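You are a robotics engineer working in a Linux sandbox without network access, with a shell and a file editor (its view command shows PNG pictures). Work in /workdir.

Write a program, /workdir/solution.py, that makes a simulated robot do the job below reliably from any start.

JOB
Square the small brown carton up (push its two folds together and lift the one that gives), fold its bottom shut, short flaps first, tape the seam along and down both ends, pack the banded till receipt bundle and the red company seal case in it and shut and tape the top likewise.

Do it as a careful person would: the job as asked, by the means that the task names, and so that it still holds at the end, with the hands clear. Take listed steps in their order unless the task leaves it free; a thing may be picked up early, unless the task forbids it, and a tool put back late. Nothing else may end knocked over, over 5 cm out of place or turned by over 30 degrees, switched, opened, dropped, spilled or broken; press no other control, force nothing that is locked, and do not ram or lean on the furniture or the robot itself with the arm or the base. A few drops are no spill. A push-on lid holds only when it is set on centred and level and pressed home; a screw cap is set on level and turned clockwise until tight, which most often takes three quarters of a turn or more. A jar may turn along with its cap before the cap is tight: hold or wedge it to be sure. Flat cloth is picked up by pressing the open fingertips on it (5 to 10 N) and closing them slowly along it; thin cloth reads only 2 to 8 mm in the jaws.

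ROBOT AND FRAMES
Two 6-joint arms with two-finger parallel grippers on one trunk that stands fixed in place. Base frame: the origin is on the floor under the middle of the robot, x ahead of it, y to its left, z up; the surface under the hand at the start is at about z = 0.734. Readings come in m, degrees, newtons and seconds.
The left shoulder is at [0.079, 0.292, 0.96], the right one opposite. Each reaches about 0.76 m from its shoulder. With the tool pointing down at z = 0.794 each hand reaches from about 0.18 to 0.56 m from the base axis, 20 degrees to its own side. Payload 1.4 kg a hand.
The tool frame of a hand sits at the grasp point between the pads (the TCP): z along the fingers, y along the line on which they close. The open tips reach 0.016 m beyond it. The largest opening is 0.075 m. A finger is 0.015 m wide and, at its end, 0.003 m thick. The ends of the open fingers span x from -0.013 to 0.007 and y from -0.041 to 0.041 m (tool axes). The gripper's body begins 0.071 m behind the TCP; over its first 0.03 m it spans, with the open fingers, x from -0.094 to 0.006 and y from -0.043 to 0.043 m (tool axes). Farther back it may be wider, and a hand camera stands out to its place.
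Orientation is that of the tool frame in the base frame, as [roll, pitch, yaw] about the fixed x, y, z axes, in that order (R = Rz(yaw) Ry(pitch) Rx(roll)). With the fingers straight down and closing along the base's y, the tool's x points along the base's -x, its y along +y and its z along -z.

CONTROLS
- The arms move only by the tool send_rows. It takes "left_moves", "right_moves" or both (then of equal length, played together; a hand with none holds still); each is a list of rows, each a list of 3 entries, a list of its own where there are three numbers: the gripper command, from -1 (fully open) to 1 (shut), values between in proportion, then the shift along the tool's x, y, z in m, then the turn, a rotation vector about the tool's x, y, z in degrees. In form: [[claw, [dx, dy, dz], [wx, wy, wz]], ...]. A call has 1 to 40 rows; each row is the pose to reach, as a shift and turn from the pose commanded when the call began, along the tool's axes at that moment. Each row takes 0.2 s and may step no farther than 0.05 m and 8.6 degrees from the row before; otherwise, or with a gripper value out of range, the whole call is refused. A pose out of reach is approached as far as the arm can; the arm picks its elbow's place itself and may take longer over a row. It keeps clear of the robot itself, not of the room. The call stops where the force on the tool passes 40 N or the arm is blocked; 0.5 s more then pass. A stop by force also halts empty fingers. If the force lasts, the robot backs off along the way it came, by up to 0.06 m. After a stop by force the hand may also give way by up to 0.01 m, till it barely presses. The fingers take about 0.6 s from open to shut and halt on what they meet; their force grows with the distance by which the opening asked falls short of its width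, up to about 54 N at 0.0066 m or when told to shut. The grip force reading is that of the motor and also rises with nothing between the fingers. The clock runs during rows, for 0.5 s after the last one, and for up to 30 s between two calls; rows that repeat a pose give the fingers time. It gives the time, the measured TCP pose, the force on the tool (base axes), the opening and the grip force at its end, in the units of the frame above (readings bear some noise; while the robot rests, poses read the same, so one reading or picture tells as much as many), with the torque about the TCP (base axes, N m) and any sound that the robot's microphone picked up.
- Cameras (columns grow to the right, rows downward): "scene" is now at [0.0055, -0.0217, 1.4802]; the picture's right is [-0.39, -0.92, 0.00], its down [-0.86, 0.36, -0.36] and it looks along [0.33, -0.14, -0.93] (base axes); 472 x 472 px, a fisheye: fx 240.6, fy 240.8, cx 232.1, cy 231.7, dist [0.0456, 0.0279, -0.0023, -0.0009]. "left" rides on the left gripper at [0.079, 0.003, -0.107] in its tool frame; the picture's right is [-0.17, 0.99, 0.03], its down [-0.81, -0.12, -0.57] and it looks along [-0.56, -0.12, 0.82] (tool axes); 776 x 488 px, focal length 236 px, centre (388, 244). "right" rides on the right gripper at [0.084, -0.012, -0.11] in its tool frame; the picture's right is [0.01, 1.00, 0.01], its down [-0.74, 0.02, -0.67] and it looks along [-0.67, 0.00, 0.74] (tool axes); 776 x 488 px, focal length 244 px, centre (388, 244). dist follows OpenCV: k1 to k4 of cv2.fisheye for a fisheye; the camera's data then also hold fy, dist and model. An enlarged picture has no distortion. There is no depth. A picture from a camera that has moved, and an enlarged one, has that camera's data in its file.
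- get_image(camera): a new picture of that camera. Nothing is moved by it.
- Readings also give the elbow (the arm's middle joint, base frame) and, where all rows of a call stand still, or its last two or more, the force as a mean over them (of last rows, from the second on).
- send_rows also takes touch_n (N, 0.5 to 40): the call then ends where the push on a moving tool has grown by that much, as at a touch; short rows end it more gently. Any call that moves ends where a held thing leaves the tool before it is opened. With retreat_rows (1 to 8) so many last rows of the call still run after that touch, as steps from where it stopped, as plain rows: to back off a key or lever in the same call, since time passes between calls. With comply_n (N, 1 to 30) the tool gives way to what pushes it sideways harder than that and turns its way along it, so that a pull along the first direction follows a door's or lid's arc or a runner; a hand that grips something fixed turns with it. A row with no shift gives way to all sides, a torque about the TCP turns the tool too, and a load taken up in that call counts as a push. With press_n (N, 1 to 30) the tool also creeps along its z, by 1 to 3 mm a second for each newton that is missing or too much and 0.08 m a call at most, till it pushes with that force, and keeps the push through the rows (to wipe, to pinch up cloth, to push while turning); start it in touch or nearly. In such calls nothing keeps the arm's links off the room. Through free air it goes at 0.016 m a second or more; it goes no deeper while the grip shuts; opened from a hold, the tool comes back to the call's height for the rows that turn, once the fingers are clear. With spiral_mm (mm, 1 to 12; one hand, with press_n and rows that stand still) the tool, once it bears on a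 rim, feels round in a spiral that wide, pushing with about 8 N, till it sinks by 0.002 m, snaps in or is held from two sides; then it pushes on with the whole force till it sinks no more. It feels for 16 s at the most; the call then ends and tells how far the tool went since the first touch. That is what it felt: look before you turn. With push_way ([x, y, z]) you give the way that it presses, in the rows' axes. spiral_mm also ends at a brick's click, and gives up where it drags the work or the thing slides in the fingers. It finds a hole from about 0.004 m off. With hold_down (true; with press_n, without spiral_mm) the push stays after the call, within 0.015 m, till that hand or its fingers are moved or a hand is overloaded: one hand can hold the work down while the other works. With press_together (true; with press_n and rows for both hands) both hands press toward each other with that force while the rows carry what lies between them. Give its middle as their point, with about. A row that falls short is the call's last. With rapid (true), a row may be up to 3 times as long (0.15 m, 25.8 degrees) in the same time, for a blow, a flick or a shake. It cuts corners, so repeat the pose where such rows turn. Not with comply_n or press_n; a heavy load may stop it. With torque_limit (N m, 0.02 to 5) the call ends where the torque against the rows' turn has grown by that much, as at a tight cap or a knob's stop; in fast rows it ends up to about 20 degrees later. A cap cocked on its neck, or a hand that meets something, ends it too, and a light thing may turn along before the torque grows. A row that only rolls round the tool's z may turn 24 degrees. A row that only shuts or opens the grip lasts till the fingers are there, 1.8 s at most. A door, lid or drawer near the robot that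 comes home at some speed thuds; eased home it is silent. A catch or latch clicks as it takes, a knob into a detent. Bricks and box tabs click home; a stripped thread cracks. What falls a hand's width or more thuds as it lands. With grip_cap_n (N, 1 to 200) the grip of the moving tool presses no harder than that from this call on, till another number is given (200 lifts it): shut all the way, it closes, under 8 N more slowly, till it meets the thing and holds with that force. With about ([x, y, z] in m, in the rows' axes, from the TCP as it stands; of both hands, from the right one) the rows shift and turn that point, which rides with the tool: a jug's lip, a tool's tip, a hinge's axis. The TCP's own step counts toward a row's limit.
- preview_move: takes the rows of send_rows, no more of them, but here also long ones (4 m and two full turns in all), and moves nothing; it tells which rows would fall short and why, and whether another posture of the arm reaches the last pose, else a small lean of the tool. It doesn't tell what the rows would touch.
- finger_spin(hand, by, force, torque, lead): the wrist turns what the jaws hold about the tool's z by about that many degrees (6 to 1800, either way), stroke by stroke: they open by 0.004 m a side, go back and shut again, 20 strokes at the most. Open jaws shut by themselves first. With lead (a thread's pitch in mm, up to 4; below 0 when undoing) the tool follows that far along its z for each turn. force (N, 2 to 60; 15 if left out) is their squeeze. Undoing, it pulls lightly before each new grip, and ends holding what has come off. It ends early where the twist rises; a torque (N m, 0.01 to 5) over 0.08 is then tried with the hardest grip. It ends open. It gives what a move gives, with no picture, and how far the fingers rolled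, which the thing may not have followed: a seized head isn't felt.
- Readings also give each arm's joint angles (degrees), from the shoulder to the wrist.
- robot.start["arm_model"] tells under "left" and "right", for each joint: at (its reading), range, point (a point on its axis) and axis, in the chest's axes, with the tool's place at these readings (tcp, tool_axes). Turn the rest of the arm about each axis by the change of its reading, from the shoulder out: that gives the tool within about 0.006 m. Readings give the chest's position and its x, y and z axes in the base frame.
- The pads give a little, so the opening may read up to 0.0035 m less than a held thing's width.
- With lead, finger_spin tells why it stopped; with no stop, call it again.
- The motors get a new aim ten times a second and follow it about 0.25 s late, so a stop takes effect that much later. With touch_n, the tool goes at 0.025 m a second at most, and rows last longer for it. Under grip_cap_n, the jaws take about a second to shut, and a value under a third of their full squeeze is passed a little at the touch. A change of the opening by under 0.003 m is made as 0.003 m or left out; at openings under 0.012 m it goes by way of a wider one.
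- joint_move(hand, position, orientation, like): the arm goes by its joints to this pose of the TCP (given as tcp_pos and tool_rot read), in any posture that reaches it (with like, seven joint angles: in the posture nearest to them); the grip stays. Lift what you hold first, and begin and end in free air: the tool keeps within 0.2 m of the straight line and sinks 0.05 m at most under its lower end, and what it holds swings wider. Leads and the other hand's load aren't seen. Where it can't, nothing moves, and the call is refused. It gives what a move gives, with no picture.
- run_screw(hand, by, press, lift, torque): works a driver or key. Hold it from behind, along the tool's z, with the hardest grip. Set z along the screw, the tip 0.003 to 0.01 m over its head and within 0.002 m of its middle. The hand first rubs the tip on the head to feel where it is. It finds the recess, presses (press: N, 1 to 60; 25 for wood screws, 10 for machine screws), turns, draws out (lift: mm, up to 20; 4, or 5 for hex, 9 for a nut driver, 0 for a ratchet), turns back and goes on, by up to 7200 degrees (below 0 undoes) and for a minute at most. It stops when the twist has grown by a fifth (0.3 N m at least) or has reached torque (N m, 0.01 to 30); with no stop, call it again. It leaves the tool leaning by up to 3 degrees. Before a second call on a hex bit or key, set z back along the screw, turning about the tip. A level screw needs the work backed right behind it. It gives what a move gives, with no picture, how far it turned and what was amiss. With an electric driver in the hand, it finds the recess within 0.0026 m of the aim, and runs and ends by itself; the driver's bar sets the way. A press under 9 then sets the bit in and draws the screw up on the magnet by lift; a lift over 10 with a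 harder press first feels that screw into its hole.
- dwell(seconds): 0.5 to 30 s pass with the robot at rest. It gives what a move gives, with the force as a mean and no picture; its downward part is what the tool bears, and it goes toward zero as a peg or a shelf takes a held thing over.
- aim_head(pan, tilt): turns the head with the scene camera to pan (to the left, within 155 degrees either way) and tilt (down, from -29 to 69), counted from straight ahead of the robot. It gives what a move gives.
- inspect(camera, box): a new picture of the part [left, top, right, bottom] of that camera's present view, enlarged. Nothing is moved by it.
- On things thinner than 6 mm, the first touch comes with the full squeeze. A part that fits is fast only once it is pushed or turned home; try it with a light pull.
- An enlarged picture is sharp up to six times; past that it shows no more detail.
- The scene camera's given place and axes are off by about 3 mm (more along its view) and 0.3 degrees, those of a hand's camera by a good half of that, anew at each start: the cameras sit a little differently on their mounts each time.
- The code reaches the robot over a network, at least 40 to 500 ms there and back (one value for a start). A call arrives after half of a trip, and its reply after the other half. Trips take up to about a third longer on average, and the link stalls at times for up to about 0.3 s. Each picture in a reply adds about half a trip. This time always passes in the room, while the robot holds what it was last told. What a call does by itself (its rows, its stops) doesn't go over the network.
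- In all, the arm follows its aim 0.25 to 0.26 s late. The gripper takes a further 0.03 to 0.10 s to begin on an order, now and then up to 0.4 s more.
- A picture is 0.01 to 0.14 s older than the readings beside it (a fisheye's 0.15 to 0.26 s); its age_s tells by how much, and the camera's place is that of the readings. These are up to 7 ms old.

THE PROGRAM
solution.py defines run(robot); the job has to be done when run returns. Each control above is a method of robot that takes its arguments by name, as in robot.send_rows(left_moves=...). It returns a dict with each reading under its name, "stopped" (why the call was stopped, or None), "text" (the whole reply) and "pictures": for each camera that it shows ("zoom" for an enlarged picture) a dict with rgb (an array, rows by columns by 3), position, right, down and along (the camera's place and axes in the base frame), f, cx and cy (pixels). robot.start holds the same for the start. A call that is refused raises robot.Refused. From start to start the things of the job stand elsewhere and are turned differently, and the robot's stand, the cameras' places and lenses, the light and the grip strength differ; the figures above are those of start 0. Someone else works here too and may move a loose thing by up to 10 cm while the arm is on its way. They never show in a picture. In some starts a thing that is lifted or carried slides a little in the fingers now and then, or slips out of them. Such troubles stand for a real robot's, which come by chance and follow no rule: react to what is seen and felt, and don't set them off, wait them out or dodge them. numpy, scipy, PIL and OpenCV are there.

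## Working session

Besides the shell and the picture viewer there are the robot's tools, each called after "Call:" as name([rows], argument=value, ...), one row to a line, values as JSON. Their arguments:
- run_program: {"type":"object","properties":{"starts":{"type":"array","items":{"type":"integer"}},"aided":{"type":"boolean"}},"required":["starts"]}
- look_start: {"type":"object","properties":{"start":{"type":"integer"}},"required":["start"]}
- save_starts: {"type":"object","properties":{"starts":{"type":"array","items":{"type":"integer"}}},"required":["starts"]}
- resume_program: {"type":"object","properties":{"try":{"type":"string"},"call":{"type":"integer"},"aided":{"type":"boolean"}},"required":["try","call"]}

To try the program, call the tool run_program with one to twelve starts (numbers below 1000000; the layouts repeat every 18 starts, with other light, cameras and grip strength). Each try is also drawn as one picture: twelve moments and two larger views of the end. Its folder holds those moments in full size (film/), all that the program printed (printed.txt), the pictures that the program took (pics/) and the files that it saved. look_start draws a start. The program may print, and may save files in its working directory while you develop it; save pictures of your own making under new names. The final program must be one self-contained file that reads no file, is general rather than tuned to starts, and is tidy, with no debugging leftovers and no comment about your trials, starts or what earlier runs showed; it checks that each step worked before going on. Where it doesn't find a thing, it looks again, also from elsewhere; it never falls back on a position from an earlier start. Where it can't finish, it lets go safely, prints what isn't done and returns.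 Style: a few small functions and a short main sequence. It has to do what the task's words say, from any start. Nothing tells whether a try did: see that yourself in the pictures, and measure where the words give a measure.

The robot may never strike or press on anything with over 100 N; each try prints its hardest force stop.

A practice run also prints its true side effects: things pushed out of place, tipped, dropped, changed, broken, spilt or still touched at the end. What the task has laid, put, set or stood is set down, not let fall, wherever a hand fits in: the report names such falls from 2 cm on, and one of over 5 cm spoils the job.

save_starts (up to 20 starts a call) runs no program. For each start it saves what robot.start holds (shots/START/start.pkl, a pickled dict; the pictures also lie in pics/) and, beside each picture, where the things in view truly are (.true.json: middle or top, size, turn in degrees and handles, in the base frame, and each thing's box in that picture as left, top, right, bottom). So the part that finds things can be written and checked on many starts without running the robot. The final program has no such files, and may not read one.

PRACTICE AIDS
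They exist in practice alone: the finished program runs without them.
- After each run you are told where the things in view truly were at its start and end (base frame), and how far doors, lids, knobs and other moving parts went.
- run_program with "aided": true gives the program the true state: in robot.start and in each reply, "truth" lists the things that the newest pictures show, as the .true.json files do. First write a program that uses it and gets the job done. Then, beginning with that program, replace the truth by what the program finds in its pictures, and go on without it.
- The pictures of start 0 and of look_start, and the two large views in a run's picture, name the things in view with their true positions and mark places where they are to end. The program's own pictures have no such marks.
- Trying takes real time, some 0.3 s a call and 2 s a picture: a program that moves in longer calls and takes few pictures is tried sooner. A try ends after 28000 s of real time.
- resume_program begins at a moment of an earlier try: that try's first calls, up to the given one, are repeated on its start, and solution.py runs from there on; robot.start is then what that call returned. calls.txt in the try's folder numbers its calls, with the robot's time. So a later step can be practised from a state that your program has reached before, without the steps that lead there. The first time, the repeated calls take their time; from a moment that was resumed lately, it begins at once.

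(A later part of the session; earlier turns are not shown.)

Call:
run_program(starts=[143,114,138,147,149,151], aided=true)

```text
start 143: the program ran to its end; ended at 1353 s after 496 calls; force stops 0; side effects: none; picture: runs/103_start143/film.png
truly, at the start (base frame, m): small brown carton middle [0.518, -0.227, 0.735], turned -129.0 degrees; banded till receipt bundle middle [0.57, 0.044, 0.758], turned 22.0 degrees; small brown carton inside top [0.483, -0.199, 0.812], turned -129.0 degrees; red company seal case middle [0.563, 0.125, 0.751], turned -142.0 degrees; small brown carton back bottom flap middle [0.354, -0.287, 0.745], turned to 0.0 degrees (shut 90.0, open 0.0); small brown carton right bottom flap middle [0.338, -0.313, 0.738], turned to -0.0 degrees (shut 90.0, open 0.0); small brown carton back wall middle [0.423, -0.343, 0.745], turned to 178.0 degrees (shut 90.0, open 0.0); small brown carton front bottom flap middle [0.449, -0.171, 0.735], turned to 0.0 degrees (shut 90.0, open 0.0); small brown carton left bottom flap middle [0.471, -0.15, 0.742], turned to 0.0 degrees (shut 90.0, open 0.0); small brown carton left wall middle [0.537, -0.204, 0.742], turned to 2.0 degrees (shut 90.0, open 0.0); small brown carton back top flap middle [0.492, -0.399, 0.745], turned to 0.0 degrees (shut 90.0, open 0.0); small brown carton front top flap middle [0.587, -0.283, 0.735], turned to 0.0 degrees (shut 90.0, open 0.0); small brown carton left top flap middle [0.603, -0.257, 0.742], turned to 0.0 degrees (shut 90.0, open 0.0); outgoing goods tray middle [0.527, 0.083, 0.739], turned 3.0 degrees
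truly, at the end (base frame, m): small brown carton middle [0.486, -0.11, 0.786], turned -45.0 degrees; red company seal case middle [0.428, -0.17, 0.791], turned -136.0 degrees
truly, parts that move: small brown carton back bottom flap turns from 90 (shut) to 0 (open) degrees: 0 at the start, -14.7 to 90.6 on the way, 90.1 at the end; small brown carton right bottom flap turns from 90 (shut) to 0 (open) degrees: -0 at the start, -0 to 163.4 on the way, 92.3 at the end; small brown carton back wall turns from 90 (shut) to 0 (open) degrees: 178 at the start, 45.2 to 178 on the way, 92.6 at the end; small brown carton front bottom flap turns from 90 (shut) to 0 (open) degrees: 0 at the start, -5.1 to 90.5 on the way, 90.1 at the end; small brown carton left bottom flap turns from 90 (shut) to 0 (open) degrees: 0 at the start, 0 to 162.6 on the way, 92.7 at the end; small brown carton left wall turns from 90 (shut) to 0 (open) degrees: 2 at the start, 2 to 134.8 on the way, 87.4 at the end; small brown carton back top flap turns from 90 (shut) to 0 (open) degrees: 0 at the start, -1.5 to 90.4 on the way, 90.4 at the end; small brown carton front top flap turns from 90 (shut) to 0 (open) degrees: 0 at the start, -14.2 to 90.5 on the way, 90.4 at the end
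#170   !! ["left hand out of reach, approached as far as the arm can: row 1 (row 1: the arm can't take that pose from this posture; short by 0.0 m and 3.0 degrees)"] ['attempt:1210', 'draw:834', 'grip:263']
#371 PUSHED ds tray [1. 4. 0.] -1.0 since 358
#496 OK

start 114: the program ran to its end; ended at 1095 s after 467 calls; force stops 0; side effects: none; picture: runs/103_start114/film.png
truly, at the start (base frame, m): small brown carton middle [0.521, -0.214, 0.738], turned -116.0 degrees; banded till receipt bundle middle [0.489, 0.04, 0.76], turned 49.0 degrees; small brown carton inside top [0.48, -0.195, 0.815], turned -116.0 degrees; red company seal case middle [0.599, 0.024, 0.754], turned -120.0 degrees; small brown carton back bottom flap middle [0.376, -0.311, 0.747], turned to 0.0 degrees (shut 90.0, open 0.0); small brown carton right bottom flap middle [0.366, -0.34, 0.741], turned to -0.0 degrees (shut 90.0, open 0.0); small brown carton front bottom flap middle [0.441, -0.176, 0.738], turned to 0.0 degrees (shut 90.0, open 0.0); small brown carton back wall middle [0.456, -0.349, 0.747], turned to 178.0 degrees (shut 90.0, open 0.0); small brown carton left bottom flap middle [0.457, -0.15, 0.744], turned to 0.0 degrees (shut 90.0, open 0.0); small brown carton left wall middle [0.534, -0.187, 0.744], turned to 2.0 degrees (shut 90.0, open 0.0); small brown carton back top flap middle [0.536, -0.388, 0.747], turned to 0.0 degrees (shut 90.0, open 0.0); small brown carton front top flap middle [0.601, -0.253, 0.738], turned to 0.0 degrees (shut 90.0, open 0.0); small brown carton left top flap middle [0.61, -0.224, 0.744], turned to 0.0 degrees (shut 90.0, open 0.0)
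truly, at the end (base frame, m): small brown carton middle [0.489, -0.107, 0.789], turned -43.0 degrees; red company seal case middle [0.437, -0.168, 0.794], turned 48.0 degrees
truly, parts that move: small brown carton back bottom flap turns from 90 (shut) to 0 (open) degrees: 0 at the start, -13.6 to 90.5 on the way, 90.1 at the end; small brown carton right bottom flap turns from 90 (shut) to 0 (open) degrees: -0 at the start, -0.1 to 164.1 on the way, 89.8 at the end; small brown carton front bottom flap turns from 90 (shut) to 0 (open) degrees: 0 at the start, -7.1 to 90.4 on the way, 90.1 at the end; small brown carton back wall turns from 90 (shut) to 0 (open) degrees: 178 at the start, 51.7 to 178 on the way, 92.6 at the end; small brown carton left bottom flap turns from 90 (shut) to 0 (open) degrees: 0 at the start, 0 to 162.1 on the way, 90.2 at the end; small brown carton left wall turns from 90 (shut) to 0 (open) degrees: 2 at the start, 2 to 128.3 on the way, 87.4 at the end; small brown carton back top flap turns from 90 (shut) to 0 (open) degrees: 0 at the start, -1.5 to 90.4 on the way, 90.3 at the end; small brown carton front top flap turns from 90 (shut) to 0 (open) degrees: 0 at the start, -15.8 to 90.4 on the way, 90.4 at the end
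#79   !! ["right hand out of reach, approached as far as the arm can: row 1 (row 1: the arm can't take that pose from this posture; short by 0.0 m and 3.0 degrees)"] ['carry_gun:1287', 'set_gun:924', 'grip:263']
#119 PUSHED ds tray [-1.  7.  0.] -2.0 since 118
#119 PUSHED  bundle [-1. 10.  0.] -3.0 since 118
#119 PUSHED al case [-2.  5.  0.] -3.0 since 118
#242   !! ["right hand out of reach, approached as far as the arm can: row 1 (row 1: the arm can't take that pose from this posture; short by 0.0 m and 3.0 degrees)"] ['use_gun:1377', 'set_gun:924', 'grip:263']
#322 PUSHED ds tray [3. 3. 0.] 0.0 since 321
#337 PUSHED ds tray [6. 6. 0.] 0.0 since 324
#443   !! ["right hand out of reach, approached as far as the arm can: row 1 (row 1: the arm can't take that pose from this posture; short by 0.0 m and 3.0 degrees)"] ['use_gun:1377', 'set_gun:924', 'grip:263']
#467 OK

start 138: the program ran to its end; ended at 1073 s after 451 calls; force stops 0; side effects: none; picture: runs/103_start138/film.png
truly, at the start (base frame, m): small brown carton middle [0.396, 0.0, 0.738], turned -90.0 degrees; banded till receipt bundle middle [0.459, 0.316, 0.761], turned 58.0 degrees; small brown carton inside top [0.352, 0.0, 0.815], turned -90.0 degrees; red company seal case middle [0.366, 0.337, 0.755], turned 81.0 degrees; red tape gun middle [0.381, -0.451, 0.765], turned 17.0 degrees; outgoing goods tray middle [0.437, 0.282, 0.742], turned 104.0 degrees; small brown carton right wall middle [0.397, -0.18, 0.741], turned to 2.0 degrees (shut 90.0, open 0.0); small brown carton right bottom flap middle [0.312, -0.18, 0.741], turned to -0.0 degrees (shut 90.0, open 0.0); small brown carton left bottom flap middle [0.311, 0.03, 0.745], turned to 0.0 degrees (shut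 90.0, open 0.0); small brown carton left wall middle [0.396, 0.03, 0.745], turned to 2.0 degrees (shut 90.0, open 0.0); small brown carton right top flap middle [0.482, -0.18, 0.741], turned to -0.0 degrees (shut 90.0, open 0.0); small brown carton back wall middle [0.397, -0.15, 0.747], turned to 178.0 degrees (shut 90.0, open 0.0); small brown carton back bottom flap middle [0.308, -0.15, 0.747], turned to 0.0 degrees (shut 90.0, open 0.0); small brown carton left top flap middle [0.481, 0.031, 0.745], turned to 0.0 degrees (shut 90.0, open 0.0); small brown carton front bottom flap middle [0.308, 0.0, 0.738], turned to 0.0 degrees (shut 90.0, open 0.0); small brown carton back top flap middle [0.486, -0.149, 0.747], turned to 0.0 degrees (shut 90.0, open 0.0)
truly, at the end (base frame, m): small brown carton middle [0.491, -0.092, 0.789], turned -44.0 degrees; red company seal case middle [0.436, -0.149, 0.795], turned 49.0 degrees; red tape gun middle [0.377, -0.447, 0.765], turned 17.0 degrees
truly, parts that move: small brown carton right wall turns from 90 (shut) to 0 (open) degrees: 2 at the start, 2 to 129.2 on the way, 87.4 at the end; small brown carton right bottom flap turns from 90 (shut) to 0 (open) degrees: -0 at the start, -0 to 164.7 on the way, 91.2 at the end; small brown carton left bottom flap turns from 90 (shut) to 0 (open) degrees: 0 at the start, 0 to 162.6 on the way, 90.9 at the end; small brown carton left wall turns from 90 (shut) to 0 (open) degrees: 2 at the start, 2 to 129.2 on the way, 87.4 at the end; small brown carton right top flap turns from 90 (shut) to 0 (open) degrees: -0 at the start, -0 to 164.9 on the way, 94.7 at the end; small brown carton back wall turns from 90 (shut) to 0 (open) degrees: 178 at the start, 50.8 to 178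 on the way, 92.6 at the end; small brown carton back bottom flap turns from 90 (shut) to 0 (open) degrees: 0 at the start, -13.8 to 90.6 on the way, 90.1 at the end; small brown carton left top flap turns from 90 (shut) to 0 (open) degrees: 0 at the start, -1.4 to 162.8 on the way, 94.4 at the end
#451 OK

start 147: the program ran to its end; ended at 1438 s after 546 calls; force stops 0; side effects: none; picture: runs/103_start147/film.png
truly, at the start (base frame, m): small brown carton middle [0.455, -0.064, 0.724], turned -75.0 degrees; banded till receipt bundle middle [0.528, 0.183, 0.747], turned 130.0 degrees; small brown carton inside top [0.412, -0.076, 0.801], turned -75.0 degrees; red company seal case middle [0.618, 0.201, 0.74], turned -54.0 degrees; small brown carton front bottom flap middle [0.37, -0.088, 0.724], turned to 0.0 degrees (shut 90.0, open 0.0); small brown carton left bottom flap middle [0.366, -0.058, 0.731], turned to 0.0 degrees (shut 90.0, open 0.0); small brown carton back bottom flap middle [0.409, -0.232, 0.733], turned to 0.0 degrees (shut 90.0, open 0.0); small brown carton left wall middle [0.448, -0.035, 0.731], turned to 2.0 degrees (shut 90.0, open 0.0); small brown carton back wall middle [0.495, -0.209, 0.733], turned to 178.0 degrees (shut 90.0, open 0.0); small brown carton left top flap middle [0.53, -0.013, 0.731], turned to 0.0 degrees (shut 90.0, open 0.0); small brown carton front top flap middle [0.541, -0.041, 0.724], turned to 0.0 degrees (shut 90.0, open 0.0); small brown carton back top flap middle [0.58, -0.186, 0.733], turned to 0.0 degrees (shut 90.0, open 0.0); outgoing goods tray middle [0.541, 0.24, 0.728], turned -66.0 degrees
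truly, at the end (base frame, m): small brown carton middle [0.505, -0.083, 0.775], turned -45.0 degrees; red company seal case middle [0.453, -0.14, 0.781], turned 47.0 degrees
truly, parts that move: small brown carton front bottom flap turns from 90 (shut) to 0 (open) degrees: 0 at the start, -5.6 to 90.5 on the way, 90.2 at the end; small brown carton left bottom flap turns from 90 (shut) to 0 (open) degrees: 0 at the start, 0 to 163.9 on the way, 94.8 at the end; small brown carton back bottom flap turns from 90 (shut) to 0 (open) degrees: 0 at the start, -12.5 to 90.5 on the way, 90.2 at the end; small brown carton left wall turns from 90 (shut) to 0 (open) degrees: 2 at the start, 2 to 135 on the way, 87.4 at the end; small brown carton back wall turns from 90 (shut) to 0 (open) degrees: 178 at the start, 45 to 178 on the way, 92.6 at the end; small brown carton left top flap turns from 90 (shut) to 0 (open) degrees: 0 at the start, -1.4 to 163 on the way, 96.4 at the end; small brown carton front top flap turns from 90 (shut) to 0 (open) degrees: 0 at the start, -14.2 to 90.5 on the way, 90.5 at the end; small brown carton back top flap turns from 90 (shut) to 0 (open) degrees: 0 at the start, -1.3 to 90.5 on the way, 90.4 at the end
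#161 fold: the flaps have not gone all the way
#546 OK

start 149: the program ran to its end; ended at 1084 s after 471 calls; force stops 0; side effects: none; picture: runs/103_start149/film.png
truly, at the start (base frame, m): small brown carton middle [0.416, -0.154, 0.737], turned -97.0 degrees; banded till receipt bundle middle [0.422, 0.169, 0.761], turned -172.0 degrees; small brown carton inside top [0.372, -0.149, 0.814], turned -97.0 degrees; red company seal case middle [0.522, 0.22, 0.755], turned -51.0 degrees; small brown carton back wall middle [0.399, -0.303, 0.746], turned to 178.0 degrees (shut 90.0, open 0.0); small brown carton back bottom flap middle [0.311, -0.292, 0.746], turned to 0.0 degrees (shut 90.0, open 0.0); small brown carton left wall middle [0.42, -0.124, 0.743], turned to 2.0 degrees (shut 90.0, open 0.0); small brown carton back top flap middle [0.487, -0.313, 0.746], turned to 0.0 degrees (shut 90.0, open 0.0); small brown carton front bottom flap middle [0.328, -0.143, 0.737], turned to 0.0 degrees (shut 90.0, open 0.0); small brown carton left bottom flap middle [0.336, -0.114, 0.743], turned to 0.0 degrees (shut 90.0, open 0.0); small brown carton front top flap middle [0.505, -0.164, 0.737], turned to 0.0 degrees (shut 90.0, open 0.0); small brown carton left top flap middle [0.504, -0.134, 0.743], turned to 0.0 degrees (shut 90.0, open 0.0); carton leaflet middle [0.722, -0.216, 0.868], turned -82.0 degrees; outgoing goods tray middle [0.442, 0.223, 0.742], turned -46.0 degrees; red tape gun middle [0.472, -0.57, 0.764], turned -24.0 degrees
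truly, at the end (base frame, m): small brown carton middle [0.483, -0.085, 0.788], turned -45.0 degrees; red company seal case middle [0.422, -0.147, 0.796], turned 46.0 degrees
truly, parts that move: small brown carton back wall turns from 90 (shut) to 0 (open) degrees: 178 at the start, 45 to 178 on the way, 91.5 at the end; small brown carton back bottom flap turns from 90 (shut) to 0 (open) degrees: 0 at the start, -14.4 to 90.5 on the way, 90.2 at the end; small brown carton left wall turns from 90 (shut) to 0 (open) degrees: 2 at the start, 2 to 135 on the way, 88.5 at the end; small brown carton back top flap turns from 90 (shut) to 0 (open) degrees: 0 at the start, -0.6 to 90.5 on the way, 90.4 at the end; small brown carton front bottom flap turns from 90 (shut) to 0 (open) degrees: 0 at the start, -3.4 to 90.5 on the way, 90.2 at the end; small brown carton left bottom flap turns from 90 (shut) to 0 (open) degrees: 0 at the start, 0 to 163 on the way, 90.6 at the end; small brown carton front top flap turns from 90 (shut) to 0 (open) degrees: 0 at the start, -13.7 to 90.5 on the way, 90.5 at the end; small brown carton left top flap turns from 90 (shut) to 0 (open) degrees: 0 at the start, -1.4 to 163 on the way, 95.1 at the end
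#48   !! ["right hand out of reach, approached as far as the arm can: row 11 (row 11: the arm would meet the robot's body; short by 0.002 m and 9.0 degrees)"] ['look_round:639', 'swing:256', 'move:252']
#297 pack: the left hand does not hold what it should
#471 OK

start 151: the program ran to its end; ended at 1028 s after 455 calls; force stops 0; side effects: none; picture: runs/103_start151/film.png
truly, at the start (base frame, m): small brown carton middle [0.475, -0.127, 0.725], turned -95.0 degrees; banded till receipt bundle middle [0.497, 0.194, 0.749], turned 0.0 degrees; small brown carton inside top [0.431, -0.123, 0.802], turned -95.0 degrees; red company seal case middle [0.465, 0.065, 0.741], turned 178.0 degrees; small brown carton back bottom flap middle [0.374, -0.269, 0.734], turned to 0.0 degrees (shut 90.0, open 0.0); small brown carton front bottom flap middle [0.386, -0.119, 0.725], turned to 0.0 degrees (shut 90.0, open 0.0); small brown carton left bottom flap middle [0.393, -0.09, 0.732], turned to 0.0 degrees (shut 90.0, open 0.0); small brown carton back wall middle [0.462, -0.276, 0.734], turned to 178.0 degrees (shut 90.0, open 0.0); small brown carton left wall middle [0.478, -0.097, 0.732], turned to 2.0 degrees (shut 90.0, open 0.0); small brown carton back top flap middle [0.551, -0.284, 0.734], turned to 0.0 degrees (shut 90.0, open 0.0); small brown carton front top flap middle [0.564, -0.134, 0.725], turned to 0.0 degrees (shut 90.0, open 0.0); small brown carton left top flap middle [0.562, -0.104, 0.732], turned to 0.0 degrees (shut 90.0, open 0.0); outgoing goods tray middle [0.517, 0.128, 0.729], turned 170.0 degrees; carton leaflet middle [0.767, -0.259, 0.856], turned -95.0 degrees
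truly, at the end (base frame, m): small brown carton middle [0.494, -0.08, 0.776], turned -43.0 degrees; red company seal case middle [0.44, -0.142, 0.785], turned -132.0 degrees; red tape gun middle [0.444, -0.586, 0.752], turned -31.0 degrees
truly, parts that move: small brown carton back bottom flap turns from 90 (shut) to 0 (open) degrees: 0 at the start, -14.7 to 90.4 on the way, 90.1 at the end; small brown carton front bottom flap turns from 90 (shut) to 0 (open) degrees: 0 at the start, -6.6 to 90.4 on the way, 90.1 at the end; small brown carton left bottom flap turns from 90 (shut) to 0 (open) degrees: 0 at the start, 0 to 162.4 on the way, 89.8 at the end; small brown carton back wall turns from 90 (shut) to 0 (open) degrees: 178 at the start, 45 to 178 on the way, 92.6 at the end; small brown carton left wall turns from 90 (shut) to 0 (open) degrees: 2 at the start, 2 to 135 on the way, 87.4 at the end; small brown carton back top flap turns from 90 (shut) to 0 (open) degrees: 0 at the start, -1.2 to 90.4 on the way, 90.3 at the end; small brown carton front top flap turns from 90 (shut) to 0 (open) degrees: 0 at the start, -13.3 to 90.4 on the way, 90.4 at the end; small brown carton left top flap turns from 90 (shut) to 0 (open) degrees: 0 at the start, -1.4 to 162.6 on the way, 94.2 at the end
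#455 OK
```

```bash
cd /workdir && cat final.sh && ls && wc -l dev/*.py
```

```text
#!/bin/bash
# final.sh : builds the clean solution.py (no debug parts, no note calls)
cd /workdir; python3 - <<'P'
import re
text = '\n\n\n'.join(open(f'dev/{p}.py').read().strip('\n') for p in 'geo eye moves plan job'.split()) + '\n'
open('solution.py', 'w').write(re.sub(r'(?m)^ *note\(.*\n', '', text))
P
python3 -c "import solution"; python3 -m pyflakes solution.py 2>/dev/null; wc solution.py
b.sh
dev
dev_084
dev_093
dev_099
e.sh
final.sh
l.sh
log.txt
p.sh
pics
runs
shots
solution.py
start0
tools
z.sh
     1 dev/all.py
   247 dev/base.py
    18 dev/c1.py
    15 dev/c2.py
    63 dev/dbg.py
    26 dev/dbg2.py
    95 dev/dbg3.py
    15 dev/e1.py
    25 dev/e10.py
    33 dev/e11.py
    36 dev/e12.py
    28 dev/e13.py
    29 dev/e14.py
    21 dev/e15.py
    28 dev/e16.py
    23 dev/e17.py
    18 dev/e18.py
    22 dev/e19.py
    41 dev/e2.py
    27 dev/e20.py
    24 dev/e3.py
    30 dev/e4.py
    29 dev/e5.py
    25 dev/e6.py
    19 dev/e7.py
    27 dev/e8.py
    29 dev/e9.py
   429 dev/eye.py
   264 dev/eye_old.py
   278 dev/geo.py
   220 dev/geo_old.py
    11 dev/gunlib.py
   298 dev/job.py
   346 dev/moves.py
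   127 dev/plan.py
     1 dev/t1.py
     6 dev/t2.py
    16 dev/t_sq.py
     6 dev/t_tape.py
  2996 total
```

```bash
cd /workdir && cat tools/ends.py && cat l.sh && ls -d */103* 2>/dev/null; ls -d 103* runs/* tries/* 2>/dev/null | tail
```

```text
import sys,glob,re,cv2,numpy as np
# ends.py RUN..: for each run the taped bottom, the packed carton, the taped top, its first end, and the last view
rows=[]
for run in sys.argv[1:]:
  for d in sorted(glob.glob('/workdir/runs/%s*'%run)):
    P=sorted(glob.glob(d+'/pics/*.png'),key=lambda f:int(f.split('/')[-1].split('_')[0])); R=[i for i,f in enumerate(P) if 'right' in f and i>30]; L=[i for i,f in enumerate(P) if 'left' in f and i>30]
    checks=[i for i in R if not any(0<i-l<3 for l in L)]
    F=sorted(glob.glob(d+'/film/*.png'))
    pick=[P[checks[0]-1],P[checks[0]],P[L[-2]+2],P[checks[-1]-1],P[checks[-1]]] if checks else P[-5:]
    ims=[]
    for f in pick:
        im=cv2.imread(f); 
        if im.shape[1]>600: im=im[:400,130:530]
        ims.append(cv2.resize(im,(220,220),interpolation=cv2.INTER_AREA))
    row=np.hstack(ims); cv2.putText(row,d.split('start')[1],(3,15),0,.55,(0,255,255),2); rows.append(row)
cv2.imwrite('/tmp/m.png',np.vstack(rows))
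#!/bin/bash
# l.sh run from to : log lines between call numbers
awk -v a=${2:-0} -v b=${3:-9999} '{if (match($0,/#[0-9]+/)) n=substr($0,RSTART+1,RLENGTH-1)+0} n>=a && n<=b' /workdir/runs/$1*/log.txt | grep -v -E "still .* [0-2] mm|!!" | sed -E 's/\(0\.([0-9]+) (-?)0\.([0-9]+) 0\.[0-9]+/(\1 \2\3/; s/ +/ /g; s/ t90//' | cut -c1-170
runs/103_start114
runs/103_start138
runs/103_start143
runs/103_start147
runs/103_start149
runs/103_start151
runs/102_start127
runs/102_start128
runs/102_start138
runs/102_start143
runs/103_start114
runs/103_start138
runs/103_start143
runs/103_start147
runs/103_start149
runs/103_start151
```

```bash
cd /workdir && python3 tools/ends.py 103 && grep -E "lane| item|fold:|again" runs/103_start147/log.txt | cut -c1-200; python3 tools/track.py 103
```

```text
#161 fold: the flaps have not gone all the way
  lane [0.53 0.55 0.54 0.54 0.58 0.63 0.62 0.65 0.65 0.64 0.69 0.69 0.72 0.72 0.75 0.75 0.75 0.79 0.74 0.82 0.81 0.81 0.82]
  lane [0.39 0.36 0.36]
  item ('banded', array([ 4., -7., 17.]), 91.0, 0) ('red co', array([-134.,  357.,   10.]), 172.0, 0)
  lane 0.31
  item ('banded', array([ 4., -7., 17.]), 91.0, 0) ('red co', array([ 2., -1., 52.]), 91.0, 0)
  lane 0.86
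  lane [0.56 0.65 0.53 0.52 0.51 0.56 0.59 0.62 0.63 0.69 0.67 0.69 0.69 0.67 0.72 0.72 0.76 0.77 0.76 0.75 0.79 0.8  0.79]
  lane [0.53 0.52 0.54]
u mean [ 127.  122.  106.   61.  -52.  -94. -120. -115. -120. -119. -122. -144.] sd [2. 2. 1. 3. 3. 2. 1. 7. 2. 2. 2. 3.]
v mean [ 5.  6.  9. -0.  8.  4.  2. -2.  1.  6. 13.  9.] sd [2. 2. 1. 2. 2. 1. 2. 5. 2. 2. 2. 3.]
z mean [-51. -10.  24.  10.   9.  10.  -5.  -4. -23. -45. -44. -45.] sd [2. 3. 2. 2. 2. 1. 2. 5. 2. 2. 2. 4.]
ok v range first [3. 3. 8. 9.] last [ 9. 11. 14. 17.]
[(1.0, ('35.', '0.7')), (3.1, ('27.', '2.0')), (1.7, ('36.', '-0.0')), (3.2, ('29.', '1.3')), (1.5, ('33.', '0.9')), (1.4, ('32.', '0.2'))]
```

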